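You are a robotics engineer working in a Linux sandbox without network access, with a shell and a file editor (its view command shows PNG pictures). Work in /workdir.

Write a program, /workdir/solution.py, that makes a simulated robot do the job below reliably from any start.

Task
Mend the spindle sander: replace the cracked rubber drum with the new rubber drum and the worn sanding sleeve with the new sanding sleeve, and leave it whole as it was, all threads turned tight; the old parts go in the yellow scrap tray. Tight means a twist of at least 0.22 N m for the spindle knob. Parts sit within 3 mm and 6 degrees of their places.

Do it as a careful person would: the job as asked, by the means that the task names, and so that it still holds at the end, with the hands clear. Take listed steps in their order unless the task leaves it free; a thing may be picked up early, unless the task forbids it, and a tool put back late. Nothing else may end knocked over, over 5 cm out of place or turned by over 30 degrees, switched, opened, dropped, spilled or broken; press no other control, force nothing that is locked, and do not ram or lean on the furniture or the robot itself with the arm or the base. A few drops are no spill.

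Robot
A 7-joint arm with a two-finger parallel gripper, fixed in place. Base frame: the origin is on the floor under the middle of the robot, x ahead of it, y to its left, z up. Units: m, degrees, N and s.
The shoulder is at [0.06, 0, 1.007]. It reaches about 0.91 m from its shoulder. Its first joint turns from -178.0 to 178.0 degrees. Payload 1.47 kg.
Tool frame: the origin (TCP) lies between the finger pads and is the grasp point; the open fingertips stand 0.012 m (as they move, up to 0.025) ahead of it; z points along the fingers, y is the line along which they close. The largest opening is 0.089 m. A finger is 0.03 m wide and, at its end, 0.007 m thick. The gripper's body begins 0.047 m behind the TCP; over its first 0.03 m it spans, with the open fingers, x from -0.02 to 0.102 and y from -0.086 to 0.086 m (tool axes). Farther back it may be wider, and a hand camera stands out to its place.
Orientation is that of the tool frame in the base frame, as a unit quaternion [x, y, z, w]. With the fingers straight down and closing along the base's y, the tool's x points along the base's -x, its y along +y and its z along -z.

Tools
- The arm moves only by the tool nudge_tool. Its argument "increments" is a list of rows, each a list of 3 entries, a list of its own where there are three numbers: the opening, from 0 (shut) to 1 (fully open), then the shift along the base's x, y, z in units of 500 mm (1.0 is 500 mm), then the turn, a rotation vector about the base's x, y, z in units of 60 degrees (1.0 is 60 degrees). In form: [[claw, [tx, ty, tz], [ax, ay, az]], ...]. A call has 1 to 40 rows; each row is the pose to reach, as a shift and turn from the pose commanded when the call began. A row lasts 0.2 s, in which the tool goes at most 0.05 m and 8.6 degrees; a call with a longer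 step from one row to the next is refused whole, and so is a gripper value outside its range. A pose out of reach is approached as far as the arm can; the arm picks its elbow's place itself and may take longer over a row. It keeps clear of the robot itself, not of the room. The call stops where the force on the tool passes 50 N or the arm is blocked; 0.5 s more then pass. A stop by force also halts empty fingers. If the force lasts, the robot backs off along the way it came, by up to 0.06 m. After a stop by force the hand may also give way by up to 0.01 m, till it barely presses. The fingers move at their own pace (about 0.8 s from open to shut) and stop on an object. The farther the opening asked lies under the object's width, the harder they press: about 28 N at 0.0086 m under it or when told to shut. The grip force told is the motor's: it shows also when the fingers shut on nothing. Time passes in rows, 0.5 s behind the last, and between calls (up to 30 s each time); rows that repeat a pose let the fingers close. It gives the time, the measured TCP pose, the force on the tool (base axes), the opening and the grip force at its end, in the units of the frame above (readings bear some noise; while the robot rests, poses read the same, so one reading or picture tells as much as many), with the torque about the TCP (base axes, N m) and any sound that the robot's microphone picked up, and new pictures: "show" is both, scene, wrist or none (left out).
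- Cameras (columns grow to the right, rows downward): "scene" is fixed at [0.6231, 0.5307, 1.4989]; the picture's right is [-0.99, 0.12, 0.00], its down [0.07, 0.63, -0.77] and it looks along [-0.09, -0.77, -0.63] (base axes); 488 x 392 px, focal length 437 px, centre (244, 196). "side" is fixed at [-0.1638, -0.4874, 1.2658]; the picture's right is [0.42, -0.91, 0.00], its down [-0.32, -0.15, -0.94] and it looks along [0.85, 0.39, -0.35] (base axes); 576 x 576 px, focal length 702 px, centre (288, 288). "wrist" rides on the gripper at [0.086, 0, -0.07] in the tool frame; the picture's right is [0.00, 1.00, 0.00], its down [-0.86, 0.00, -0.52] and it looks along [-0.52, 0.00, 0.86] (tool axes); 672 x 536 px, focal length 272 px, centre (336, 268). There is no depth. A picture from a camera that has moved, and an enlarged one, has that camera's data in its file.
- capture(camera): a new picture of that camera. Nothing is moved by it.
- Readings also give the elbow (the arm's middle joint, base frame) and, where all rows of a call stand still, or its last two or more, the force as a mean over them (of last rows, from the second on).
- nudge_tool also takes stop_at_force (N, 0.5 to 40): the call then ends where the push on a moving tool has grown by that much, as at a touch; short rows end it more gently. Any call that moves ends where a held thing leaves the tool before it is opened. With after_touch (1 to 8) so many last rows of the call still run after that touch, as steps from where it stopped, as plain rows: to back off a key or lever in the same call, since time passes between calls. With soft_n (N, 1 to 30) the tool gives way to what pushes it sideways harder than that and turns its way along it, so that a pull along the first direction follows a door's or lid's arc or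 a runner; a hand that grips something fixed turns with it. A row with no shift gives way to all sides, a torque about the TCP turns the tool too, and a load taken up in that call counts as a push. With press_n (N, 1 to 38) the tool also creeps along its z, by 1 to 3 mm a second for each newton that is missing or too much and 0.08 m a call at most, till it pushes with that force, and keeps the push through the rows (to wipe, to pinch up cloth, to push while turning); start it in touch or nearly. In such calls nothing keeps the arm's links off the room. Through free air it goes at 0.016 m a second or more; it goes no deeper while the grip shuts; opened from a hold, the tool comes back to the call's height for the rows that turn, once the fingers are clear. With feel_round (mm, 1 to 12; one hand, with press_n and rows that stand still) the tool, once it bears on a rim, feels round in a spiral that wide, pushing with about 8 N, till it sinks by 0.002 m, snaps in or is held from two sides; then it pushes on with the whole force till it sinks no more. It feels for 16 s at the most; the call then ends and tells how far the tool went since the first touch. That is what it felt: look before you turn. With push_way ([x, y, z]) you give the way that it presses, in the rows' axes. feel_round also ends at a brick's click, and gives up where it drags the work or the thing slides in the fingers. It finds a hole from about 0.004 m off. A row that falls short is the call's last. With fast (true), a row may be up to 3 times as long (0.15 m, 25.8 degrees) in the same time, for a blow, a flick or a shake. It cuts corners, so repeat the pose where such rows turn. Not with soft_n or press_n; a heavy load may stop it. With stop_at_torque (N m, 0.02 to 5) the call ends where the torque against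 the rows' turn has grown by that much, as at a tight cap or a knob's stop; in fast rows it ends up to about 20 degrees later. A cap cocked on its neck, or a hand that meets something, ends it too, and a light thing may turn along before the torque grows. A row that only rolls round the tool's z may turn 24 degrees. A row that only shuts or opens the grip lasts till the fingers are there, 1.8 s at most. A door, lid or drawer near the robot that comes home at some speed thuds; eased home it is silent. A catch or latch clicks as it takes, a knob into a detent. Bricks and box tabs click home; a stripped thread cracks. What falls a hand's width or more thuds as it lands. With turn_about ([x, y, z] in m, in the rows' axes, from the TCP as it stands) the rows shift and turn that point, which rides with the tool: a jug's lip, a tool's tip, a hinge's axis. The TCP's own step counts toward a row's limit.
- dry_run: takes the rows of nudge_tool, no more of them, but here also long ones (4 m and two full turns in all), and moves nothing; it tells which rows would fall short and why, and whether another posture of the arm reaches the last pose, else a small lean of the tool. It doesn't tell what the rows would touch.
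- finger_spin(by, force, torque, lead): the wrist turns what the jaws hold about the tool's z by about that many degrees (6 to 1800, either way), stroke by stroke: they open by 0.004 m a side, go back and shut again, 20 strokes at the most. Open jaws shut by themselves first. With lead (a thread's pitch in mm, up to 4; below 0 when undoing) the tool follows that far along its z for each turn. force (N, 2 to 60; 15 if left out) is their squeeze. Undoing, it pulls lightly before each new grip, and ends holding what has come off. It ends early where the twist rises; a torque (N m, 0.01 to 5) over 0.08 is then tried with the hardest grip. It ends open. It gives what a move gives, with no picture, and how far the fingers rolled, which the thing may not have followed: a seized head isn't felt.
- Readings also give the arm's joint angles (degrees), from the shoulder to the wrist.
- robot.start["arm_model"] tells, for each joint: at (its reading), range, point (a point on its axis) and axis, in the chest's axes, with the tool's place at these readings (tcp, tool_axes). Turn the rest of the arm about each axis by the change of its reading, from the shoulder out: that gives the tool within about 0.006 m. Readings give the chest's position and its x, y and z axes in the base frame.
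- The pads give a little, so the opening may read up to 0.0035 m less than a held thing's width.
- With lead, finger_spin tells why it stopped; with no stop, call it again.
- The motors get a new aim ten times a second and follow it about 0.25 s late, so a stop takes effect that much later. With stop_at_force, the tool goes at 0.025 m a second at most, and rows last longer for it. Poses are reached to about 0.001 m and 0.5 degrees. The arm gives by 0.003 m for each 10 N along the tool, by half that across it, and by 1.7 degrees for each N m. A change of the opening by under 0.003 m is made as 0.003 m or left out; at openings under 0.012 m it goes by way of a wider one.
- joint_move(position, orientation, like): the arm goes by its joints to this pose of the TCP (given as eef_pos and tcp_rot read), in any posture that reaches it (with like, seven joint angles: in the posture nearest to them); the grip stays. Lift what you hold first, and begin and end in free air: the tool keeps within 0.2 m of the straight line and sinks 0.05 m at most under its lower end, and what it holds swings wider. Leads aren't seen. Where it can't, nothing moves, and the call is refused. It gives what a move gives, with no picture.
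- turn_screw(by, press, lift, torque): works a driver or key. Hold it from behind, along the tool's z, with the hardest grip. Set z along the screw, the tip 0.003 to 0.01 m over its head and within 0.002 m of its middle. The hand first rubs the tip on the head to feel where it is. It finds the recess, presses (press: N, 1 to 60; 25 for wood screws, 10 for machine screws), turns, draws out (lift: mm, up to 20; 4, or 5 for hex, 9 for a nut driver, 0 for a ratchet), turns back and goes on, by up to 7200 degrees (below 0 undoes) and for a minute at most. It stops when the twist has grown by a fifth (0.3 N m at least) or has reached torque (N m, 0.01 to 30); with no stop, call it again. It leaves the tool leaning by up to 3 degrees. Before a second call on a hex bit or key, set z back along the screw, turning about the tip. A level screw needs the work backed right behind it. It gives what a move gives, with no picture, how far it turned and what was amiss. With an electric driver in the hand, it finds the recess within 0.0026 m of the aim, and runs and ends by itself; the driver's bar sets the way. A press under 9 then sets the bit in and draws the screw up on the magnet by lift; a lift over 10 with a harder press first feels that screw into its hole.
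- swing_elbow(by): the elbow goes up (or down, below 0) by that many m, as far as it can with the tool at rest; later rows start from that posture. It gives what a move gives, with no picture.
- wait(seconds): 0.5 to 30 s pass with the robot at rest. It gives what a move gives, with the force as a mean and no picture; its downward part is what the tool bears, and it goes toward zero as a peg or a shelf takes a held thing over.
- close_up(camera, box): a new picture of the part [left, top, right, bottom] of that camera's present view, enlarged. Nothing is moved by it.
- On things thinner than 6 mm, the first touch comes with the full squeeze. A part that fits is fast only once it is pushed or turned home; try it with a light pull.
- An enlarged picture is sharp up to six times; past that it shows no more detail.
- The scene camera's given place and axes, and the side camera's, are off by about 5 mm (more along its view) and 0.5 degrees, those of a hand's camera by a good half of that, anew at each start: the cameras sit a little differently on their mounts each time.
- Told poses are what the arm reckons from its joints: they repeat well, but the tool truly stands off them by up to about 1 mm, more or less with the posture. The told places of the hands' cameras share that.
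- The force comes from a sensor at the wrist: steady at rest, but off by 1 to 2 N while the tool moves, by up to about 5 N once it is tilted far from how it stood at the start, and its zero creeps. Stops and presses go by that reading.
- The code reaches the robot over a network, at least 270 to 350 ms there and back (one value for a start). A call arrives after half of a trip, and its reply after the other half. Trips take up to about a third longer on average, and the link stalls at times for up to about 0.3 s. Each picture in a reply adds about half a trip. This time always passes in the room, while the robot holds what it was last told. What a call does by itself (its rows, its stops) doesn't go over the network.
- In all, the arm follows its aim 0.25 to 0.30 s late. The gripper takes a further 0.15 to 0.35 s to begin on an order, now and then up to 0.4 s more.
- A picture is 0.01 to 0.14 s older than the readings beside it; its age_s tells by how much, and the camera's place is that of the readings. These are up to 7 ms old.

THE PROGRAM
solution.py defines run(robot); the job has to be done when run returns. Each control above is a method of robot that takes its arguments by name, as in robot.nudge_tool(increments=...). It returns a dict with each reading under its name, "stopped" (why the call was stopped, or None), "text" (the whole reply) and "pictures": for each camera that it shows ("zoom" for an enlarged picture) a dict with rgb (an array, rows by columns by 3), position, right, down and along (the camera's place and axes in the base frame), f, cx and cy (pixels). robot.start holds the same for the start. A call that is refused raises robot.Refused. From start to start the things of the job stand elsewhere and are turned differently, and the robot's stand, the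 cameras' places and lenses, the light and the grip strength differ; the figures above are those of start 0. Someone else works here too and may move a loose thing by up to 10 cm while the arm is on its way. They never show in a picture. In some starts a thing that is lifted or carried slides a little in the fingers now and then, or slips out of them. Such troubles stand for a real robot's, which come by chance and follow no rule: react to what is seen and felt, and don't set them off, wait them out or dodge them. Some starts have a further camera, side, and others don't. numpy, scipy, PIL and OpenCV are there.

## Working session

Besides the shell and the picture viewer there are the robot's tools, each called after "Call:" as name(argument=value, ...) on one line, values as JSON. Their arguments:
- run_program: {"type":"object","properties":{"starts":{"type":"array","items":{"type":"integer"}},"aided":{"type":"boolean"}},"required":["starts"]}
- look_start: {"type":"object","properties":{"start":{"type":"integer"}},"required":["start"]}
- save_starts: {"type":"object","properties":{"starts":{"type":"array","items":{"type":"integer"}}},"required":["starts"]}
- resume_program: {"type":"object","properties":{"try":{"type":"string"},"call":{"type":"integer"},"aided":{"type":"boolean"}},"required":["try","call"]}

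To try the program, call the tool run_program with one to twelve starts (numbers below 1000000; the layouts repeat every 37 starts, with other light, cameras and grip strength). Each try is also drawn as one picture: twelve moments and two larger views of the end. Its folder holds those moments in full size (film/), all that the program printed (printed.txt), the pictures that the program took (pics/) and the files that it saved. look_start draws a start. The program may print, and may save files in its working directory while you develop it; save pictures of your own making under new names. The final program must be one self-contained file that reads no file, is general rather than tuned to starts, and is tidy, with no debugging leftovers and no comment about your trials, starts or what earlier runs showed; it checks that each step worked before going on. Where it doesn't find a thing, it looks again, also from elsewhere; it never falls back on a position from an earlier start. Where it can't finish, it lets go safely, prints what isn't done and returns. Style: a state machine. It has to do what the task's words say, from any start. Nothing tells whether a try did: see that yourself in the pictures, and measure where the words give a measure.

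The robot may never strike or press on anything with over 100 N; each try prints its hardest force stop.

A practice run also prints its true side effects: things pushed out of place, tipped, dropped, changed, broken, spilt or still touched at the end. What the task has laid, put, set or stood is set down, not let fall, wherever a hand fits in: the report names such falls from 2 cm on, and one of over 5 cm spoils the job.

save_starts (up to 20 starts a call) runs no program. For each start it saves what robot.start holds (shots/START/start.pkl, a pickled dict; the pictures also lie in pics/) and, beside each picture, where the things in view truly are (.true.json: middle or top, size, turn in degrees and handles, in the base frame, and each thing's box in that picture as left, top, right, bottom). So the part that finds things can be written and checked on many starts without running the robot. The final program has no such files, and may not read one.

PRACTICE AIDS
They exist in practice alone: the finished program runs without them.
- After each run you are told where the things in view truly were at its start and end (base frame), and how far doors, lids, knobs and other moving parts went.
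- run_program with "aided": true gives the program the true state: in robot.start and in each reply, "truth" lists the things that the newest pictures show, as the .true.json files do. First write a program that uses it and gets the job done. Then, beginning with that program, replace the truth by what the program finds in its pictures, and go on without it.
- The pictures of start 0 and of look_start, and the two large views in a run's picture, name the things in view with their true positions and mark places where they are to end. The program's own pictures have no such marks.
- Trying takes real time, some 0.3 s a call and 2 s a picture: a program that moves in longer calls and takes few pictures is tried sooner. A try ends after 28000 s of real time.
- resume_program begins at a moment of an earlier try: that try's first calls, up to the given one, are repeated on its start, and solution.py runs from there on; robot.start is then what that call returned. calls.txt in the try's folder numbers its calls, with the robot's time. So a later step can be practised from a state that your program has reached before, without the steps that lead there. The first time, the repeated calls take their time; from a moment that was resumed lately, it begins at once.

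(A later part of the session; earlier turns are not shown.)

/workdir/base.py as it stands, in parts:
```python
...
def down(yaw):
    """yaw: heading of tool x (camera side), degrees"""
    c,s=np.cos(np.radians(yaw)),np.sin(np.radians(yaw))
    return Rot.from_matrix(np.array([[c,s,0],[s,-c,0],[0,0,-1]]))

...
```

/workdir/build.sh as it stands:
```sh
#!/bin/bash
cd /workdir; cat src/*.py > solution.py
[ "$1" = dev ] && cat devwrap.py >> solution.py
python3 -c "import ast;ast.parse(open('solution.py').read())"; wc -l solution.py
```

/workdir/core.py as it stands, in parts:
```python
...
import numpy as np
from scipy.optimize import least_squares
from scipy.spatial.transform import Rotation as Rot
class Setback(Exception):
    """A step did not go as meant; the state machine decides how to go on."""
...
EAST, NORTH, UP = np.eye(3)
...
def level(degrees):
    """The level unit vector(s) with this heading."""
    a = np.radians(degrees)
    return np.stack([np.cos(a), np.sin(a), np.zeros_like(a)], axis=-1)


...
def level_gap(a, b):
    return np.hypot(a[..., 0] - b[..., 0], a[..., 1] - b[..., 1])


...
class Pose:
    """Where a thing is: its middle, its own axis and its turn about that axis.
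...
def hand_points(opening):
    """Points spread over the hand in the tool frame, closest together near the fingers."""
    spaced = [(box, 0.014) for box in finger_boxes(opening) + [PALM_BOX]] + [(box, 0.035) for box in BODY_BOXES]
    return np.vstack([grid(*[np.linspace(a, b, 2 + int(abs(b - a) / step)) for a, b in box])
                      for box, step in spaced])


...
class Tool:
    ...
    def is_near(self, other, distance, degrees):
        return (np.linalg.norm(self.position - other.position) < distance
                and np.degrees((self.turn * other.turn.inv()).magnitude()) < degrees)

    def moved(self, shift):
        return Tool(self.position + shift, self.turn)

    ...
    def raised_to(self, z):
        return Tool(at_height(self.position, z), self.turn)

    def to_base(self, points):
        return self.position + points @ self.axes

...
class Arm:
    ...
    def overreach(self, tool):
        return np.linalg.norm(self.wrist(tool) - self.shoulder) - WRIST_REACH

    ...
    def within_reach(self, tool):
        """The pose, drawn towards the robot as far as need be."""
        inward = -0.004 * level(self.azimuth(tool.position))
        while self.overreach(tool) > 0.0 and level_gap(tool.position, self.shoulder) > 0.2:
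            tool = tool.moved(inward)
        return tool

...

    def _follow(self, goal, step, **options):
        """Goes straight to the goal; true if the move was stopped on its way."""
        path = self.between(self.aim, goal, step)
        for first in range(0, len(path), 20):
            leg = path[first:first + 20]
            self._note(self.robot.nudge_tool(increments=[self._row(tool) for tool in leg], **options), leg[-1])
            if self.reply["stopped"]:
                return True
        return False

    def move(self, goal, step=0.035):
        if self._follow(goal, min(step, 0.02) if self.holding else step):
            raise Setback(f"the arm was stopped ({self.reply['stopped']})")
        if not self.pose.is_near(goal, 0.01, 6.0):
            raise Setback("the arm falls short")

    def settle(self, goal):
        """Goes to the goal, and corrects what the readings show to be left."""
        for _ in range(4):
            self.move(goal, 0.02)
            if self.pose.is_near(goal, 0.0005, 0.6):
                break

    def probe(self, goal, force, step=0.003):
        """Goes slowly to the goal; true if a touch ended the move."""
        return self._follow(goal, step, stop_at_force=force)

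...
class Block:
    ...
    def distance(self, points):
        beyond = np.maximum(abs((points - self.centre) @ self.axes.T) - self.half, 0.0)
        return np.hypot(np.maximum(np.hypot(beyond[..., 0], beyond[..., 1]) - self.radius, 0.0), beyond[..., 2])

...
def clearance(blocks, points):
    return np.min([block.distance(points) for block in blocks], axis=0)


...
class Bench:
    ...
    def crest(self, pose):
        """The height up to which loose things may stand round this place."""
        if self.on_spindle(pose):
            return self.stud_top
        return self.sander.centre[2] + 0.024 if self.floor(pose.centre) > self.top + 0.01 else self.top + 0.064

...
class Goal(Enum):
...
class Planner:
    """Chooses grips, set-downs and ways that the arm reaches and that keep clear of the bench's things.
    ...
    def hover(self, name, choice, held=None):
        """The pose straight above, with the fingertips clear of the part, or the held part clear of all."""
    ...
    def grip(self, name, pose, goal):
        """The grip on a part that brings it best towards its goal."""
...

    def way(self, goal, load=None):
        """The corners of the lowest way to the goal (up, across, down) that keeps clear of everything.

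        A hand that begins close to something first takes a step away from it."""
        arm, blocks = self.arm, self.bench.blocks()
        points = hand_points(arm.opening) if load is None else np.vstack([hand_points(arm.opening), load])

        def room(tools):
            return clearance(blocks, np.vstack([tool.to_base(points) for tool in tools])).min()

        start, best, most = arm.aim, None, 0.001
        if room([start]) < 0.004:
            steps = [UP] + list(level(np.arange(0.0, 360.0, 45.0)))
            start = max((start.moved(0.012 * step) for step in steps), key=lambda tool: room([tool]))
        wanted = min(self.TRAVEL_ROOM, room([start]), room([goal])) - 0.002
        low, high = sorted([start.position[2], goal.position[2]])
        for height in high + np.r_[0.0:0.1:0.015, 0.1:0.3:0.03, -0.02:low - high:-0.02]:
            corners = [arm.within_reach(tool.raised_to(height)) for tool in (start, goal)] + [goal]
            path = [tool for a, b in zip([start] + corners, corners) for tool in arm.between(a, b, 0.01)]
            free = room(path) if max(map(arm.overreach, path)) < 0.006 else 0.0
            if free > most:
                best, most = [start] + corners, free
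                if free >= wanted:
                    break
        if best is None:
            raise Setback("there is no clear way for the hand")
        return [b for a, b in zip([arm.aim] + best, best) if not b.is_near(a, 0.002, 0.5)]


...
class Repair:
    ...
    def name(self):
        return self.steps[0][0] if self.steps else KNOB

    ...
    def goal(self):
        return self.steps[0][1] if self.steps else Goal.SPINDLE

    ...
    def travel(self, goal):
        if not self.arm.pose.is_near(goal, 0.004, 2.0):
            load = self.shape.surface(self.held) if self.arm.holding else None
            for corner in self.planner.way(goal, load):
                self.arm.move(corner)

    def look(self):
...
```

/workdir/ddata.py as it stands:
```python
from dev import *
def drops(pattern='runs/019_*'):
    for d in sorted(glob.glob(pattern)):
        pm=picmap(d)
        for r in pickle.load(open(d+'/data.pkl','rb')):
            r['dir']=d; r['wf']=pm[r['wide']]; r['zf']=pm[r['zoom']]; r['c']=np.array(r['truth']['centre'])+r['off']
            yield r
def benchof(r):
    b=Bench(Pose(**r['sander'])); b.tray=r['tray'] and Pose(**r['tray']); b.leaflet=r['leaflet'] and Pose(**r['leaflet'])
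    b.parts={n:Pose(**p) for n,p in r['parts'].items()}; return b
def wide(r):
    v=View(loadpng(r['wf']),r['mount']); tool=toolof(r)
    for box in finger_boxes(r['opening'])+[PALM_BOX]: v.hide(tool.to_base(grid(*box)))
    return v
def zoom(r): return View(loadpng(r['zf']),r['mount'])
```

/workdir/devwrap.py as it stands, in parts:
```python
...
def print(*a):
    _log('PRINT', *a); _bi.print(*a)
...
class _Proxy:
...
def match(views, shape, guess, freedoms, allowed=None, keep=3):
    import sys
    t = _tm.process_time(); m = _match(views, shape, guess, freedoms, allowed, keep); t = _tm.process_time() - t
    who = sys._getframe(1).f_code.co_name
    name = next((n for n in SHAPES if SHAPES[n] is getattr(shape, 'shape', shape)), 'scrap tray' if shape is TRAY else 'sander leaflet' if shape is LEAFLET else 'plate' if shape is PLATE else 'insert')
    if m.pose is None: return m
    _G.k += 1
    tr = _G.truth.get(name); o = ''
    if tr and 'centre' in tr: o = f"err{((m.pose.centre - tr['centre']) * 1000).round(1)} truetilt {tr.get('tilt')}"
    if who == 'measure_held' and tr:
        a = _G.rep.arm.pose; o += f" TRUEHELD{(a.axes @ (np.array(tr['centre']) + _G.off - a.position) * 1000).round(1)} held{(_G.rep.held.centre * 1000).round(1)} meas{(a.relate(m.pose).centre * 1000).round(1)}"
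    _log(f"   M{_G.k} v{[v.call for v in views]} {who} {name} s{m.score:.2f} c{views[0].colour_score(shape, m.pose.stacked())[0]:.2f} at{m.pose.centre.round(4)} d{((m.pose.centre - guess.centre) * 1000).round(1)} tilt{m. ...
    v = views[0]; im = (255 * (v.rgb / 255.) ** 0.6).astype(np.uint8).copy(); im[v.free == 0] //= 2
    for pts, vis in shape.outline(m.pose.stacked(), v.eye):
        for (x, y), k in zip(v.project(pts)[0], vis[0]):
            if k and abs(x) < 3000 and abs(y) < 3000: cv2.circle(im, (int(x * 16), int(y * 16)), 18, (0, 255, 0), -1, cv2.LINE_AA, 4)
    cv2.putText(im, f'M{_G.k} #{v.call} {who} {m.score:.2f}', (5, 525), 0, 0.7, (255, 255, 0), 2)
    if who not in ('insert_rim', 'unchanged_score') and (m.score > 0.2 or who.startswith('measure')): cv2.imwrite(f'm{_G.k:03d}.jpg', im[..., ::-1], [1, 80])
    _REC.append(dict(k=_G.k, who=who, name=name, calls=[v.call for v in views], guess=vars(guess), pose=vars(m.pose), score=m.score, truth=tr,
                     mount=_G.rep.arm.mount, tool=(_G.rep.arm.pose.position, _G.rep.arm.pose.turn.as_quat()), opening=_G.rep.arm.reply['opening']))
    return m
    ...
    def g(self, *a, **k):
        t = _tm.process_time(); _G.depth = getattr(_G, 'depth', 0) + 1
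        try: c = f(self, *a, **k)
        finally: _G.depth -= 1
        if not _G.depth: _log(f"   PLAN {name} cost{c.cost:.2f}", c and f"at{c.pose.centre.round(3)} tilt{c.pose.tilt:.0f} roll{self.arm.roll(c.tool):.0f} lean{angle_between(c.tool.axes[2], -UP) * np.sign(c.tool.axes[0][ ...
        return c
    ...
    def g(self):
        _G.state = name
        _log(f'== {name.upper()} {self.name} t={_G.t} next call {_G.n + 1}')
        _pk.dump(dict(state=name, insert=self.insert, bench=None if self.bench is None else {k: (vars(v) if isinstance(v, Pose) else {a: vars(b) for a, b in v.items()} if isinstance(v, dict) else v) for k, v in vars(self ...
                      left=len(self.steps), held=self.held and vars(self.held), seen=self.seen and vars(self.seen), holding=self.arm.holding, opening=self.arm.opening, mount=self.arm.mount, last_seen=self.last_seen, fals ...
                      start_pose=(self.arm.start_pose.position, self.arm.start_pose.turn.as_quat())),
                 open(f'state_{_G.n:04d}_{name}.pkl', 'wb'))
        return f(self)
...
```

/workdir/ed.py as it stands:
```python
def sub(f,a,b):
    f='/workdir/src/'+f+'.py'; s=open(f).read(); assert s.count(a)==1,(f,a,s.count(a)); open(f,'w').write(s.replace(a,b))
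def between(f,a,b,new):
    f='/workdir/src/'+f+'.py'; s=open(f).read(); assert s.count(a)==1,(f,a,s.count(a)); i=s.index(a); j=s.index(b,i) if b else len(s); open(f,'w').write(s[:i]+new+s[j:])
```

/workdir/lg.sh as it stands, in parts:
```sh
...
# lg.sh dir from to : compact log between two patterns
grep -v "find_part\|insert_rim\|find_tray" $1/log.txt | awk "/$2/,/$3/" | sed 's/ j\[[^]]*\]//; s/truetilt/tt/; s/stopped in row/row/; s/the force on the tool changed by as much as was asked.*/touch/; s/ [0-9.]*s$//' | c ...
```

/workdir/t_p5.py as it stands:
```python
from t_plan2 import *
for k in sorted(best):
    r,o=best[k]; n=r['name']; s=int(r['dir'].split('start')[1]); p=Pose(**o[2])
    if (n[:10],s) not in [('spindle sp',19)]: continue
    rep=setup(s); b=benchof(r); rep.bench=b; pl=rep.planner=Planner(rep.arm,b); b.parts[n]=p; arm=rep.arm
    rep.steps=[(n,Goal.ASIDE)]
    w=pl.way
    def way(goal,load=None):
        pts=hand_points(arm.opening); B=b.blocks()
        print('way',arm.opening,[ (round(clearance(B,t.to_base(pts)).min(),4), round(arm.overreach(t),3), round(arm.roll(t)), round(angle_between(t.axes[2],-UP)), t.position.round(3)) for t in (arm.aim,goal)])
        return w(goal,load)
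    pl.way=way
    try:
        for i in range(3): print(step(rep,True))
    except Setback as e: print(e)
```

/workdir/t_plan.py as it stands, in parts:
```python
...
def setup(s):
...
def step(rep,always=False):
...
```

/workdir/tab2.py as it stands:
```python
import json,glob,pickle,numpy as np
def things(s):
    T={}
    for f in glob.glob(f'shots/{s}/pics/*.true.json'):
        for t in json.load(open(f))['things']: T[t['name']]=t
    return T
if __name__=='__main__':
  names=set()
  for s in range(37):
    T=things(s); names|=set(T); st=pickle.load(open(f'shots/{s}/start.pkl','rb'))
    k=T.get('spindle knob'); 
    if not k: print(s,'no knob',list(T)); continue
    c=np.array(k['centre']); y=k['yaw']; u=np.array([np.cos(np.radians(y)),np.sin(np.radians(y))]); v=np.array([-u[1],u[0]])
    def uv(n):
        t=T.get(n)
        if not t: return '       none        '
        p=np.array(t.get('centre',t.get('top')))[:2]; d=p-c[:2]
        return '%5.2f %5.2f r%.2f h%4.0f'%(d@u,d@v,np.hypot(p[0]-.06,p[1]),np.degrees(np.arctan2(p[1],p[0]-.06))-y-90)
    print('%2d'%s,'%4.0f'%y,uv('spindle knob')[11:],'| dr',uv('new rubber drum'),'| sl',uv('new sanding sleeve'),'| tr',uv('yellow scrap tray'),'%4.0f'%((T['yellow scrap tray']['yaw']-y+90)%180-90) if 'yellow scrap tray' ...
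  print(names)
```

```bash
cd /workdir && cp -r src old/src_023 && python3 - <<'E'
from ed import *
between('40_bench','    def way(self',None,'''    def _lowest(self, line, load, levels, is_free):
        """For each pose of a line, the lowest of the levels for a load: they rise in good time, and only once."""
        heights = []
        for tool in line:
            carried = tool.to_base(load)
            least = self.bench.crest(Pose(tool.position)) + 0.012 + tool.position[2] - carried[:, 2].min()
            heights.append(next((z for z in levels if z >= least and is_free(tool.raised_to(z))), levels[0]))
        heights = maximum_filter1d(heights, 3)
        return np.minimum(np.maximum.accumulate(heights), np.maximum.accumulate(heights[::-1])[::-1])

    def way(self, goal, load=None):
        """The corners of a way to the goal that keeps clear of everything.

        An empty hand goes up, across and down. A load is carried as low as may be, so that it can't fall far."""
        arm, blocks = self.arm, self.bench.blocks()
        points = hand_points(arm.opening) if load is None else np.vstack([hand_points(arm.opening), load])

        def room(*tools):
            return clearance(blocks, np.vstack([tool.to_base(points) for tool in tools])).min()

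        start, best, most = arm.aim, None, 0.001
        if room(start) < 0.004:
            start = max((start.moved(0.012 * step) for step in [UP, *level(np.arange(0.0, 360.0, 45.0))]), key=room)
        wanted = min(self.TRAVEL_ROOM, room(start), room(goal)) - 0.002
        low, high = sorted([start.position[2], goal.position[2]])
        lower, higher = np.arange(low, high, 0.012), high + np.r_[0.0:0.1:0.012, 0.1:0.3:0.03]
        line = [start] + arm.between(start, goal.raised_to(start.position[2]), 0.02)
        if load is None:
            levels, lowest = np.r_[higher, lower[::-1]], np.full(len(line), low)
        else:
            levels = np.r_[lower, higher]
            lowest = self._lowest(line, load, levels, lambda tool: room(tool) >= wanted)
        for heights in np.maximum(lowest, levels[:, None]):
            bends = np.flatnonzero(np.diff(heights, 2, prepend=np.inf, append=np.inf).round(4))
            corners = [start] + [arm.within_reach(line[i].raised_to(heights[i])) for i in bends] + [goal]
            path = [tool for a, b in zip(corners, corners[1:]) for tool in arm.between(a, b, 0.01)]
            free = room(*path) if max(map(arm.overreach, path)) < 0.006 else 0.0
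            if free > most:
                best, most = corners, free
                if free >= wanted:
                    break
        if best is None:
            raise Setback("there is no clear way for the hand")
        return [a for a, b in zip(best, best[1:]) if not (a.is_near(b, 0.002, 0.5) or a is arm.aim)] + [goal]
''')
sub('00_head','from scipy.optimize','from scipy.ndimage import maximum_filter1d\nfrom scipy.optimize')
between('30_arm','    def _follow(self','        for first in','''    def _follow(self, corners, step, **options):
        """Goes straight from corner to corner, with a short halt at each; true if the move was stopped."""
        legs = zip([self.aim, *corners], corners)
        path = [tool for a, b in legs for tool in self.between(a, b, step) + [b]][:-1]
''')
between('30_arm','    def move(self','    def settle','''    def move(self, *corners, step=0.035):
        if self._follow(corners, min(step, 0.02) if self.holding else step):
            raise Setback(f"the arm was stopped ({self.reply['stopped']})")
        if not self.pose.is_near(corners[-1], 0.01, 6.0):
            raise Setback("the arm falls short")

''')
sub('30_arm','self.move(goal, 0.02)','self.move(goal, step=0.02)')
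sub('30_arm','self._follow(goal, step, stop_at_force=force)','self._follow([goal], step, stop_at_force=force)')
sub('50_repair','''            for corner in self.planner.way(goal, load):
                self.arm.move(corner)
''','''            self.arm.move(*self.planner.way(goal, load))
''')
E
cat > t_way.py <<'E'
from t_plan import *
for s in map(int,sys.argv[1:]):
    rep=setup(s); w=rep.planner.way; b=rep.bench
    def way(goal,load=None):
        t=time.time(); c=w(goal,load)
        if load is not None: print(rep.name[:9],' '.join(f"{100*level_gap(x.position,b.sander.centre):.0f}/{100*(x.to_base(load)[:,2].min()-b.top):.1f}" for x in [rep.arm.aim]+c),f'{time.time()-t:.1f}s')
        return c
    rep.planner.way=way
    while rep.steps: step(rep)
E
export OMP_NUM_THREADS=1; python3 t_way.py 0; python3 t_plan.py 2>&1 | grep -c FAIL;  python3 t_plan2.py 2>&1 | cut -c1-160 | grep -E "FAIL" | grep -v "no room to grip"
```

```text
spindle k 0/20.0 0/20.0 5/20.0 7/16.9 8/12.1 0.0s
spindle s 0/20.0 0/20.0 3/20.0 5/16.9 7/12.1 8/12.1 0.0s
top flang 0/20.0 0/20.0 3/20.0 5/19.3 7/12.1 8/12.1 0.0s
worn sand 0/20.0 0/20.0 2/20.0 4/19.7 8/12.5 12/12.5 16/7.7 24/7.7 0.0s
cracked r 0/20.0 0/20.0 2/20.0 4/19.7 6/12.5 11/12.5 15/7.7 23/7.7 0.0s
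new rubbe 17/7.7 17/7.7 15/7.7 13/12.5 8/12.5 4/19.7 2/20.0 0/20.0 0.0s
new sandi 21/7.7 21/7.7 16/7.7 12/12.5 8/12.5 4/19.7 2/20.0 0/20.0 0.0s
top flang 8/12.1 8/12.1 7/12.1 5/19.3 3/20.0 0/20.0 0.0s
spindle s 8/12.1 8/12.1 7/12.1 5/16.9 3/20.0 0/20.0 0.0s
spindle k 8/12.1 8/12.1 7/16.9 5/20.0 0/20.0 0.0s
0
spindle sp 19 t90 (-0.04,-0.01,0.01) ax42 d0.65  FAIL there is no clear way for the hand UNDONE
```

```bash
cd /workdir && python3 - <<'E'
from ed import *
sub('40_bench','''        return [a for a, b in zip(best, best[1:]) if not (a.is_near(b, 0.002, 0.5) or a is arm.aim)] + [goal]
''','''        return [b for a, b in zip([arm.aim] + best, best) if b is goal or not b.is_near(a, 0.002, 0.5)]
''')
E
sed -i 's/for i in range(3): print(step(rep,True))/while rep.steps: print(step(rep,True))/' t_p5.py; OMP_NUM_THREADS=1 python3 t_p5.py | sed 's/np.float64//g; s/array//g' | cut -c1-200
```

```text
way 0.0399 [((0.1236), (-0.021), -89, 0, ([ 0.591, -0.294,  1.074])), ((0.0042), (-0.01), -57, 12, ([ 0.651, -0.291,  0.888]))]
there is no clear way for the hand
```

```bash
cd /workdir && cat > t_p6.py <<'E'
from t_plan2 import *
k=[k for k in best if k[0].startswith('spindle sp') and k[1].endswith('start19')][0]
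r,o=best[k]; n=r['name']; p=Pose(**o[2]); rep=setup(19); b=benchof(r); rep.bench=b; pl=rep.planner=Planner(rep.arm,b); b.parts[n]=p; arm=rep.arm
c=pl.grip(n,p,Goal.ASIDE); g=pl.hover(n,c); B=b.blocks(); pts=hand_points(0.0399)
for dz in np.arange(-.04,.2,.012):
    t=g.moved(dz*UP); d=[k.distance(t.to_base(pts)).min() for k in B]; print(f'{dz:.3f} {1000*min(d):.1f} b{np.argmin(d)} o{arm.overreach(t):.3f}',end='; ')
E
OMP_NUM_THREADS=1 python3 t_p6.py
```

```text
-0.040 0.0 b0 o-0.017; -0.028 4.2 b14 o-0.015; -0.016 4.2 b14 o-0.013; -0.004 4.2 b14 o-0.011; 0.008 4.2 b14 o-0.008; 0.020 3.1 b15 o-0.006; 0.032 3.4 b15 o-0.003; 0.044 13.6 b15 o0.001; 0.056 16.0 b8 o0.004; 0.068 18.0 b8 o0.008; 0.080 25.8 b8 o0.011; 0.092 36.0 b8 o0.015; 0.104 47.1 b8 o0.020; 0.116 58.5 b8 o0.024; 0.128 70.1 b8 o0.028; 0.140 81.8 b8 o0.033; 0.152 93.6 b8 o0.038; 0.164 105.4 b8 o0.043; 0.176 117.0 b8 o0.049; 0.188 128.8 b8 o0.054; 
```

```bash
cd /workdir && ./build.sh dev && echo "_DROP.update(chance=0.35, most=4)" >> solution.py
```

```text
1933 solution.py
```

Call:
run_program(starts=[124,125,126,127,128,129,130,131], aided=true)

```text
start 124: the program ran to its end; ended at 1010 s after 350 calls; force stops 0; side effects: none; picture: runs/024_start124/film.png
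truly, at the start (base frame, m): new rubber drum middle [0.4, -0.528, 0.77], turned 162.0 degrees; new sanding sleeve middle [0.365, -0.4, 0.77], turned 122.0 degrees; top flange middle [0.52, -0.293, 0.892], turned -135.0 degrees; spindle spacer middle [0.52, -0.293, 0.906], turned -135.0 degrees; spindle knob middle [0.52, -0.293, 0.925], turned -135.0 degrees; worn sanding sleeve middle [0.52, -0.293, 0.857], turned -135.0 degrees; yellow scrap tray top [0.618, -0.125, 0.744], turned -138.0 degrees
truly, at the end (base frame, m): new rubber drum middle [0.52, -0.294, 0.857], turned -173.0 degrees; new sanding sleeve middle [0.52, -0.294, 0.857], turned 141.0 degrees; top flange middle [0.52, -0.294, 0.892], turned -136.0 degrees; spindle spacer middle [0.519, -0.294, 0.906], turned -11.0 degrees; spindle knob middle [0.52, -0.293, 0.925], turned -132.0 degrees; cracked rubber drum middle [0.596, -0.096, 0.774], turned -113.0 degrees; worn sanding sleeve middle [0.64, -0.15, 0.774], turned -112.0 degrees; yellow scrap tray top [0.618, -0.125, 0.744], turned -138.0 degrees; scrap tray middle [0.618, -0.125, 0.755], turned -138.0 degrees
The spindle knob is set aside.
PLACE, spindle spacer: it slipped out of the fingers
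The spindle spacer is set aside.
The top flange is set aside.
PLACE, worn sanding sleeve: it slipped out of the fingers
PLACE, worn sanding sleeve: it slipped out of the fingers
PLACE, worn sanding sleeve: it slipped out of the fingers
The worn sanding sleeve is put in the scrap tray.
The cracked rubber drum is put in the scrap tray.
The new rubber drum is fitted on the spindle.
The new sanding sleeve is fitted on the spindle.
The top flange is fitted on the spindle.
The spindle spacer is fitted on the spindle.
The spindle knob is fitted on the spindle.

start 125: the program ran to its end; ended at 897 s after 301 calls; force stops 0; side effects: none; picture: runs/024_start125/film.png
truly, at the start (base frame, m): new rubber drum middle [0.554, -0.412, 0.77], turned 29.0 degrees; new sanding sleeve middle [0.445, -0.374, 0.77], turned -4.0 degrees; top flange middle [0.555, -0.258, 0.892], turned -135.0 degrees; spindle spacer middle [0.555, -0.258, 0.906], turned -135.0 degrees; spindle knob middle [0.555, -0.258, 0.925], turned -135.0 degrees; worn sanding sleeve middle [0.555, -0.258, 0.857], turned -135.0 degrees; yellow scrap tray top [0.675, -0.099, 0.744], turned -107.0 degrees
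truly, at the end (base frame, m): new rubber drum middle [0.555, -0.258, 0.857], turned 106.0 degrees; new sanding sleeve middle [0.556, -0.258, 0.857], turned 11.0 degrees; top flange middle [0.555, -0.258, 0.892], turned -135.0 degrees; spindle spacer middle [0.555, -0.259, 0.906], turned -130.0 degrees; spindle knob middle [0.555, -0.258, 0.925], turned 173.0 degrees; cracked rubber drum middle [0.642, -0.088, 0.774], turned -116.0 degrees; worn sanding sleeve middle [0.707, -0.109, 0.774], turned -112.0 degrees; yellow scrap tray top [0.675, -0.099, 0.744], turned -107.0 degrees
The spindle knob is set aside.
PLACE, spindle spacer: it slipped out of the fingers
The spindle spacer is set aside.
The top flange is set aside.
PLACE, worn sanding sleeve: it slipped out of the fingers
The worn sanding sleeve is put in the scrap tray.
The cracked rubber drum is put in the scrap tray.
PICK, new rubber drum: it is not where it was thought to be
The new rubber drum has slid in the fingers.
The new rubber drum is fitted on the spindle.
The new sanding sleeve is fitted on the spindle.
The top flange is fitted on the spindle.
The spindle spacer is fitted on the spindle.
The spindle knob is fitted on the spindle.

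start 126: the program ran to its end; ended at 922 s after 329 calls; force stops 0; side effects: none; picture: runs/024_start126/film.png
truly, at the start (base frame, m): new rubber drum middle [0.402, -0.463, 0.77], turned -107.0 degrees; new sanding sleeve middle [0.377, -0.215, 0.77], turned -75.0 degrees; top flange middle [0.52, -0.294, 0.892], turned -135.0 degrees; spindle spacer middle [0.52, -0.294, 0.906], turned -135.0 degrees; spindle knob middle [0.52, -0.294, 0.925], turned -135.0 degrees; worn sanding sleeve middle [0.52, -0.294, 0.857], turned -135.0 degrees; yellow scrap tray top [0.675, -0.145, 0.744], turned -156.0 degrees
truly, at the end (base frame, m): new rubber drum middle [0.519, -0.294, 0.857], turned -75.0 degrees; new sanding sleeve middle [0.519, -0.294, 0.857], turned -73.0 degrees; top flange middle [0.52, -0.294, 0.892], turned -139.0 degrees; spindle spacer middle [0.52, -0.294, 0.906], turned -101.0 degrees; spindle knob middle [0.52, -0.294, 0.925], turned -128.0 degrees; cracked rubber drum middle [0.66, -0.113, 0.774], turned -113.0 degrees; worn sanding sleeve middle [0.69, -0.177, 0.774], turned -118.0 degrees; yellow scrap tray top [0.675, -0.145, 0.744], turned -156.0 degrees
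The spindle knob is set aside.
PLACE, spindle spacer: it slipped out of the fingers
LIFT, spindle spacer: it slipped out of the fingers
The spindle spacer has slid in the fingers.
PLACE, spindle spacer: it slipped out of the fingers
The spindle spacer is set aside.
The top flange is set aside.
The worn sanding sleeve is put in the scrap tray.
The cracked rubber drum is put in the scrap tray.
The new rubber drum is fitted on the spindle.
The new sanding sleeve is fitted on the spindle.
The top flange is fitted on the spindle.
The spindle spacer is fitted on the spindle.
The spindle knob is fitted on the spindle.

start 127: the program ran to its end; ended at 2804 s after 854 calls; force stops 0; side effects: ss knob on the floor; picture: runs/024_start127/film.png
truly, at the start (base frame, m): new rubber drum middle [0.407, -0.551, 0.77], turned 34.0 degrees; new sanding sleeve middle [0.297, -0.239, 0.77], turned -26.0 degrees; top flange middle [0.449, -0.294, 0.892], turned -135.0 degrees; spindle spacer middle [0.449, -0.294, 0.906], turned -135.0 degrees; spindle knob middle [0.449, -0.294, 0.925], turned -135.0 degrees; worn sanding sleeve middle [0.449, -0.294, 0.857], turned -135.0 degrees; yellow scrap tray top [0.582, -0.138, 0.744], turned -126.0 degrees
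truly, at the end (base frame, m): new rubber drum middle [0.407, -0.551, 0.77], turned 34.0 degrees; new sanding sleeve middle [0.292, -0.247, 0.77], turned -15.0 degrees; top flange middle [0.449, -0.294, 0.892], turned -135.0 degrees; spindle spacer middle [0.449, -0.294, 0.906], turned -135.0 degrees; spindle knob middle [0.166, -0.212, 0.011], turned 112.0 degrees; worn sanding sleeve middle [0.449, -0.294, 0.857], turned -135.0 degrees; yellow scrap tray top [0.582, -0.138, 0.744], turned -126.0 degrees; sander leaflet middle [0.675, -0.337, 0.873], turned -133.0 degrees; scrap tray middle [0.582, -0.138, 0.755], turned -126.0 degrees
PLACE, spindle knob: it slipped out of the fingers
SEARCH, spindle knob: it is not to be seen
SEARCH, spindle knob: it is not to be seen
SEARCH, spindle knob: it is not to be seen
SEARCH, spindle knob: it is not to be seen
SEARCH, spindle knob: it is not to be seen
SEARCH, spindle knob: it is not to be seen
SEARCH, spindle knob: it is not to be seen
SEARCH, spindle knob: it is not to be seen
SEARCH, spindle knob: it is not to be seen
SEARCH, spindle knob: it is not to be seen
SEARCH, spindle knob: it is not to be seen
SEARCH, spindle knob: it is not to be seen
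Not done: the spindle knob is not set aside.
Not done: the spindle spacer is not set aside.
Not done: the top flange is not set aside.
Not done: the worn sanding sleeve is not put in the scrap tray.
Not done: the cracked rubber drum is not put in the scrap tray.
Not done: the new rubber drum is not fitted on the spindle.
Not done: the new sanding sleeve is not fitted on the spindle.
Not done: the top flange is not fitted on the spindle.
Not done: the spindle spacer is not fitted on the spindle.
Not done: the spindle knob is not fitted on the spindle.

start 128: the program ran to its end; ended at 2996 s after 1039 calls; force stops 0; side effects: ss drum on the floor; picture: runs/024_start128/film.png
truly, at the start (base frame, m): new rubber drum middle [0.408, -0.533, 0.77], turned -86.0 degrees; new sanding sleeve middle [0.274, -0.4, 0.77], turned 22.0 degrees; top flange middle [0.484, -0.329, 0.892], turned -135.0 degrees; spindle spacer middle [0.484, -0.329, 0.906], turned -135.0 degrees; spindle knob middle [0.484, -0.329, 0.925], turned -135.0 degrees; worn sanding sleeve middle [0.484, -0.329, 0.857], turned -135.0 degrees; yellow scrap tray top [0.591, -0.167, 0.744], turned -137.0 degrees
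truly, at the end (base frame, m): new rubber drum middle [-0.055, -0.46, 0.015], turned 65.0 degrees; new sanding sleeve middle [0.274, -0.4, 0.77], turned 22.0 degrees; top flange middle [0.476, -0.414, 0.829], turned -139.0 degrees; spindle spacer middle [0.403, -0.338, 0.832], turned -142.0 degrees; spindle knob middle [0.493, -0.246, 0.835], turned -104.0 degrees; cracked rubber drum middle [0.567, -0.142, 0.774], turned -99.0 degrees; worn sanding sleeve middle [0.617, -0.189, 0.774], turned -116.0 degrees; yellow scrap tray top [0.591, -0.167, 0.744], turned -137.0 degrees; scrap tray middle [0.591, -0.167, 0.755], turned -137.0 degrees
The spindle knob is set aside.
The spindle spacer is set aside.
The top flange is set aside.
The worn sanding sleeve is put in the scrap tray.
The cracked rubber drum is put in the scrap tray.
PLACE, new rubber drum: it slipped out of the fingers
PLACE, new rubber drum: it slipped out of the fingers
The new rubber drum has slid in the fingers.
PLACE, new rubber drum: it slipped out of the fingers
PICK, new rubber drum: it is not where it was thought to be
SEARCH, new rubber drum: it is not to be seen
SEARCH, new rubber drum: it is not to be seen
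SEARCH, new rubber drum: it is not to be seen
SEARCH, new rubber drum: it is not to be seen
SEARCH, new rubber drum: it is not to be seen
SEARCH, new rubber drum: it is not to be seen
SEARCH, new rubber drum: it is not to be seen
SEARCH, new rubber drum: it is not to be seen
Not done: the new rubber drum is not fitted on the spindle.
Not done: the new sanding sleeve is not fitted on the spindle.
Not done: the top flange is not fitted on the spindle.
Not done: the spindle spacer is not fitted on the spindle.
Not done: the spindle knob is not fitted on the spindle.

start 129: the program ran to its end; ended at 1652 s after 457 calls; force stops 0; side effects: none; picture: runs/024_start129/film.png
truly, at the start (base frame, m): new rubber drum middle [0.335, -0.376, 0.77], turned 18.0 degrees; new sanding sleeve middle [0.38, -0.463, 0.77], turned -46.0 degrees; top flange middle [0.484, -0.329, 0.892], turned -135.0 degrees; spindle spacer middle [0.484, -0.329, 0.906], turned -135.0 degrees; spindle knob middle [0.484, -0.329, 0.925], turned -135.0 degrees; worn sanding sleeve middle [0.484, -0.329, 0.857], turned -135.0 degrees; yellow scrap tray top [0.53, -0.131, 0.744], turned -128.0 degrees
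truly, at the end (base frame, m): new rubber drum middle [0.335, -0.376, 0.77], turned 18.0 degrees; new sanding sleeve middle [0.38, -0.463, 0.77], turned -46.0 degrees; top flange middle [0.484, -0.329, 0.892], turned -135.0 degrees; spindle spacer middle [0.484, -0.329, 0.906], turned -135.0 degrees; spindle knob middle [0.475, -0.267, 0.843], turned -78.0 degrees; worn sanding sleeve middle [0.484, -0.329, 0.857], turned -135.0 degrees; yellow scrap tray top [0.53, -0.131, 0.744], turned -128.0 degrees; scrap tray middle [0.53, -0.131, 0.755], turned -128.0 degrees
PLACE, spindle knob: it slipped out of the fingers
PLACE, spindle knob: it slipped out of the fingers
PICK, spindle knob: there is no room to grip it
PICK, spindle knob: there is no room to grip it
PICK, spindle knob: there is no room to grip it
PICK, spindle knob: there is no room to grip it
PICK, spindle knob: there is no room to grip it
PICK, spindle knob: there is no room to grip it
PICK, spindle knob: there is no room to grip it
PICK, spindle knob: there is no room to grip it
PICK, spindle knob: there is no room to grip it
PICK, spindle knob: there is no room to grip it
PICK, spindle knob: there is no room to grip it
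Not done: the spindle knob is not set aside.
Not done: the spindle spacer is not set aside.
Not done: the top flange is not set aside.
Not done: the worn sanding sleeve is not put in the scrap tray.
Not done: the cracked rubber drum is not put in the scrap tray.
Not done: the new rubber drum is not fitted on the spindle.
Not done: the new sanding sleeve is not fitted on the spindle.
Not done: the top flange is not fitted on the spindle.
Not done: the spindle spacer is not fitted on the spindle.
Not done: the spindle knob is not fitted on the spindle.

start 130: the program ran to its end; ended at 1974 s after 979 calls; force stops 0; side effects: ss flange on the floor; picture: runs/024_start130/film.png
truly, at the start (base frame, m): new rubber drum middle [0.544, -0.467, 0.77], turned -102.0 degrees; new sanding sleeve middle [0.48, -0.319, 0.77], turned -143.0 degrees; top flange middle [0.626, -0.329, 0.892], turned -135.0 degrees; spindle spacer middle [0.626, -0.329, 0.906], turned -135.0 degrees; spindle knob middle [0.626, -0.329, 0.925], turned -135.0 degrees; worn sanding sleeve middle [0.626, -0.329, 0.857], turned -135.0 degrees; yellow scrap tray top [0.748, -0.153, 0.744], turned -153.0 degrees
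truly, at the end (base frame, m): new rubber drum middle [0.544, -0.467, 0.77], turned -102.0 degrees; new sanding sleeve middle [0.48, -0.319, 0.77], turned -143.0 degrees; top flange middle [0.259, -0.032, 0.005], turned -36.0 degrees; spindle spacer middle [0.618, -0.409, 0.832], turned -157.0 degrees; spindle knob middle [0.635, -0.245, 0.835], turned -83.0 degrees; cracked rubber drum middle [0.626, -0.329, 0.857], turned -135.0 degrees; worn sanding sleeve middle [0.626, -0.329, 0.857], turned -135.0 degrees; yellow scrap tray top [0.748, -0.153, 0.744], turned -153.0 degrees
The spindle knob is set aside.
PLACE, spindle spacer: it slipped out of the fingers
The spindle spacer is set aside.
PLACE, top flange: it slipped out of the fingers
SEARCH, top flange: it is not to be seen
SEARCH, top flange: it is not to be seen
SEARCH, top flange: it is not to be seen
SEARCH, top flange: it is not to be seen
SEARCH, top flange: it is not to be seen
SEARCH, top flange: it is not to be seen
SEARCH, top flange: it is not to be seen
SEARCH, top flange: it is not to be seen
SEARCH, top flange: it is not to be seen
SEARCH, top flange: it is not to be seen
SEARCH, top flange: it is not to be seen
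SEARCH, top flange: it is not to be seen
Not done: the top flange is not set aside.
Not done: the worn sanding sleeve is not put in the scrap tray.
Not done: the cracked rubber drum is not put in the scrap tray.
Not done: the new rubber drum is not fitted on the spindle.
Not done: the new sanding sleeve is not fitted on the spindle.
Not done: the top flange is not fitted on the spindle.
Not done: the spindle spacer is not fitted on the spindle.
Not done: the spindle knob is not fitted on the spindle.

start 131: the program ran to its end; ended at 2064 s after 768 calls; force stops 0; side effects: ss sleeve old was dropped, not set down; picture: runs/024_start131/film.png
truly, at the start (base frame, m): new rubber drum middle [0.436, -0.458, 0.77], turned 67.0 degrees; new sanding sleeve middle [0.625, -0.602, 0.77], turned -23.0 degrees; top flange middle [0.59, -0.364, 0.892], turned -135.0 degrees; spindle spacer middle [0.59, -0.364, 0.906], turned -135.0 degrees; spindle knob middle [0.59, -0.364, 0.925], turned -135.0 degrees; worn sanding sleeve middle [0.59, -0.364, 0.857], turned -135.0 degrees; yellow scrap tray top [0.747, -0.165, 0.744], turned -162.0 degrees
truly, at the end (base frame, m): new rubber drum middle [0.436, -0.458, 0.77], turned 67.0 degrees; new sanding sleeve middle [0.625, -0.602, 0.77], turned -23.0 degrees; top flange middle [0.581, -0.446, 0.829], turned -142.0 degrees; spindle spacer middle [0.508, -0.373, 0.832], turned -131.0 degrees; spindle knob middle [0.597, -0.304, 0.835], turned -59.0 degrees; cracked rubber drum middle [0.59, -0.365, 0.857], turned -135.0 degrees; worn sanding sleeve middle [0.099, -0.175, 0.063], turned 14.0 degrees; yellow scrap tray top [0.102, -0.377, 0.004], turned 65.0 degrees
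The spindle knob is set aside.
PLACE, spindle spacer: it slipped out of the fingers
PLACE, spindle spacer: it slipped out of the fingers
PICK, spindle spacer: it is not where it was thought to be
The spindle spacer is set aside.
The top flange is set aside.
PLACE, worn sanding sleeve: it slipped out of the fingers
PLACE, worn sanding sleeve: it slipped out of the fingers
PICK, worn sanding sleeve: the fingers met something
The worn sanding sleeve has slid in the fingers.
PLACE, worn sanding sleeve: it does not come to rest where it should
The worn sanding sleeve has slid in the fingers.
PLACE, worn sanding sleeve: it slipped out of the fingers
PICK, worn sanding sleeve: it is not between the fingers
PICK, worn sanding sleeve: it is not where it was thought to be
PICK, worn sanding sleeve: it is not between the fingers
PICK, worn sanding sleeve: there is no room to grip it
PICK, worn sanding sleeve: there is no room to grip it
PICK, worn sanding sleeve: it is not where it was thought to be
PICK, worn sanding sleeve: it is not where it was thought to be
PICK, worn sanding sleeve: it is not between the fingers
Not done: the worn sanding sleeve is not put in the scrap tray.
Not done: the cracked rubber drum is not put in the scrap tray.
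Not done: the new rubber drum is not fitted on the spindle.
Not done: the new sanding sleeve is not fitted on the spindle.
Not done: the top flange is not fitted on the spindle.
Not done: the spindle spacer is not fitted on the spindle.
Not done: the spindle knob is not fitted on the spindle.
```

```bash
cd /workdir; for s in 127 128 130 129; do echo "-- $s"; grep -B2 -A1 INJECT runs/024_start$s/log.txt | grep -v "^--\|PLAN\|== " | sed 's/ j\[[^]]*\]//; s/ F\[[^]]*\] Tz[-0-9.]*//' | cut -c1-130 | tail -3; done; echo; grep -n "PRINT\|INJECT\|MOVED\|PLAN grip\|measure_held\|STOP" runs/024_start131/log.txt | sed -n '/drop worn/,$p' | sed 's/ j\[[^]]*\]//; s/stopped in row/row/; s/the force on the tool changed by as much as was asked.*/touch/; s/ c[01]\.[0-9]* at.*truetilt/ tt/; s/TRUEHELD/T/' | cut -c1-150 | head -34
```

```text
-- 127
   INJECT drop spindle knob row 3
   MOVED new sanding sleeve [0.297, -0.239, 0.77] -> [0.292, -0.247, 0.77] 0
-- 128
#183 513.0 nudge_ 7  p[0.4387, -0.3232, 0.9297] h-82 l2.7 op0.052 g0.1  
   INJECT drop new rubber drum row 14
#266 721.2 nudge_ 18  p[0.4759, -0.3462, 1.002] h47 l0.3 op0.0515 g0.0  ['heard: thud']
-- 130
#59 296.0 nudge_ 10  p[0.6174, -0.3941, 0.8996] h55 l0.3 op0.042 g0.1  
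   INJECT drop top flange row 2
#97 358.7 nudge_ 6  p[0.5853, -0.2877, 0.964] h-107 l0.5 op0.0575 g0.1  ['heard: thud, thud']
-- 129
#94 dry_run every row is in reach
   INJECT drop spindle knob row 0
#95 423.9 nudge_ 4  p[0.4604, -0.2519, 0.9072] h21 l52.6 op0.0576 g0.0  

294:   INJECT drop worn sanding sleeve row 8
296:PRINT PLACE, worn sanding sleeve: it slipped out of the fingers
315:   PLAN grip cost0.33 at[ 0.666 -0.33   0.842] tilt90 roll98 lean0 0.3s
321:   PLAN grip cost0.34 at[ 0.666 -0.331  0.842] tilt90 roll98 lean0 0.3s
334:   M77 v[178] measure_held worn sanding sleeve s0.56 tt 90 T[-1.2 -0.8 13. ] held[ 0.  0. 12.] meas[-1.   0.3 12.8] 0.3s
338:   M78 v[180] measure_held worn sanding sleeve s0.61 tt 90 T[-1.  -0.2 12.9] held[-1.   0.3 12.8] meas[-1.  -0.2 12.7] 0.3s
346:   M81 v[183] measure_held worn sanding sleeve s0.66 tt 90 T[-1.2  0.7 12.3] held[-1.   0.3 12.8] meas[-1.   1.1 12.6] 0.3s
352:   INJECT drop worn sanding sleeve row 0
354:PRINT PLACE, worn sanding sleeve: it slipped out of the fingers
369:   PLAN grip cost0.54 at[ 0.728 -0.117  0.762] tilt90 roll61 lean0 0.3s
375:   PLAN grip cost0.52 at[ 0.728 -0.118  0.762] tilt90 roll-29 lean0 0.6s
381:   PLAN grip cost0.97 at[ 0.728 -0.118  0.762] tilt90 roll61 lean0 0.5s
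387:   PLAN grip cost0.52 at[ 0.728 -0.118  0.762] tilt90 roll-29 lean0 0.5s
393:   PLAN grip cost0.91 at[ 0.728 -0.118  0.762] tilt90 roll-119 lean0 0.5s
399:   PLAN grip cost0.58 at[ 0.728 -0.117  0.762] tilt90 roll-119 lean0 0.3s
405:#213 559.5 nudge_ 14 {'stop_at_force': 6.0} p[0.7282, -0.1161, 0.779] h109 l0.2 F[-0.5, 0.7, 0.9] Tz-0.02 op0.0767 g0.6 STOP row 14: touch
406:PRINT PICK, worn sanding sleeve: the fingers met something
421:   PLAN grip cost0.58 at[ 0.728 -0.117  0.762] tilt90 roll61 lean0 0.3s
428:   PLAN grip cost0.53 at[ 0.728 -0.118  0.762] tilt90 roll-29 lean0 0.5s
434:   PLAN grip cost0.97 at[ 0.728 -0.118  0.762] tilt90 roll61 lean0 0.4s
440:   PLAN grip cost0.56 at[ 0.728 -0.118  0.762] tilt90 roll-29 lean0 0.4s
446:   PLAN grip cost0.96 at[ 0.728 -0.117  0.762] tilt90 roll-29 lean0 0.4s
457:   MOVED scrap tray [0.747, -0.165, 0.755] -> [0.75, -0.17, 0.755] 0
460:   M111 v[243] measure_held worn sanding sleeve s0.33 tt 90 T[ 0.3  2.9 12.8] held[ 0.  0. 12.] meas[-0.6  1.4 13.3] 0.4s
462:   MOVED scrap tray [0.75, -0.17, 0.755] -> [0.749, -0.169, 0.829] 0
465:   M112 v[245] measure_held worn sanding sleeve s0.31 tt 90 T[-0.4  2.7 13.2] held[-0.6  1.4 13.3] meas[-1.1  1.4 13.7] 0.5s
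469:   MOVED scrap tray [0.749, -0.169, 0.829] -> [0.686, -0.154, 0.829] 1
474:   M115 v[248] measure_held worn sanding sleeve s0.45 tt 89 T[ 1.2  1.9 12.9] held[-0.6  1.4 13.3] meas[-3.   2.6 19.2] 0.5s
476:PRINT The worn sanding sleeve has slid in the fingers.
478:   MOVED spindle knob [0.6, -0.284, 0.835] -> [0.597, -0.304, 0.835] 0
479:   MOVED scrap tray [0.686, -0.154, 0.829] -> [0.565, -0.207, 0.839] 2
484:   M118 v[251] measure_held worn sanding sleeve s0.42 tt 90 T[ 0.8  2.5 12.6] held[-3.   2.6 19.2] meas[-3.5  2.9 18.9] 0.5s
487:   MOVED scrap tray [0.565, -0.207, 0.839] -> [0.534, -0.217, 0.837] 2
492:   M121 v[254] measure_held worn sanding sleeve s0.40 tt 90 T[ 0.7  1.9 12.7] held[-3.   2.6 19.2] meas[-2.7  2.7 18.1] 0.5s
```

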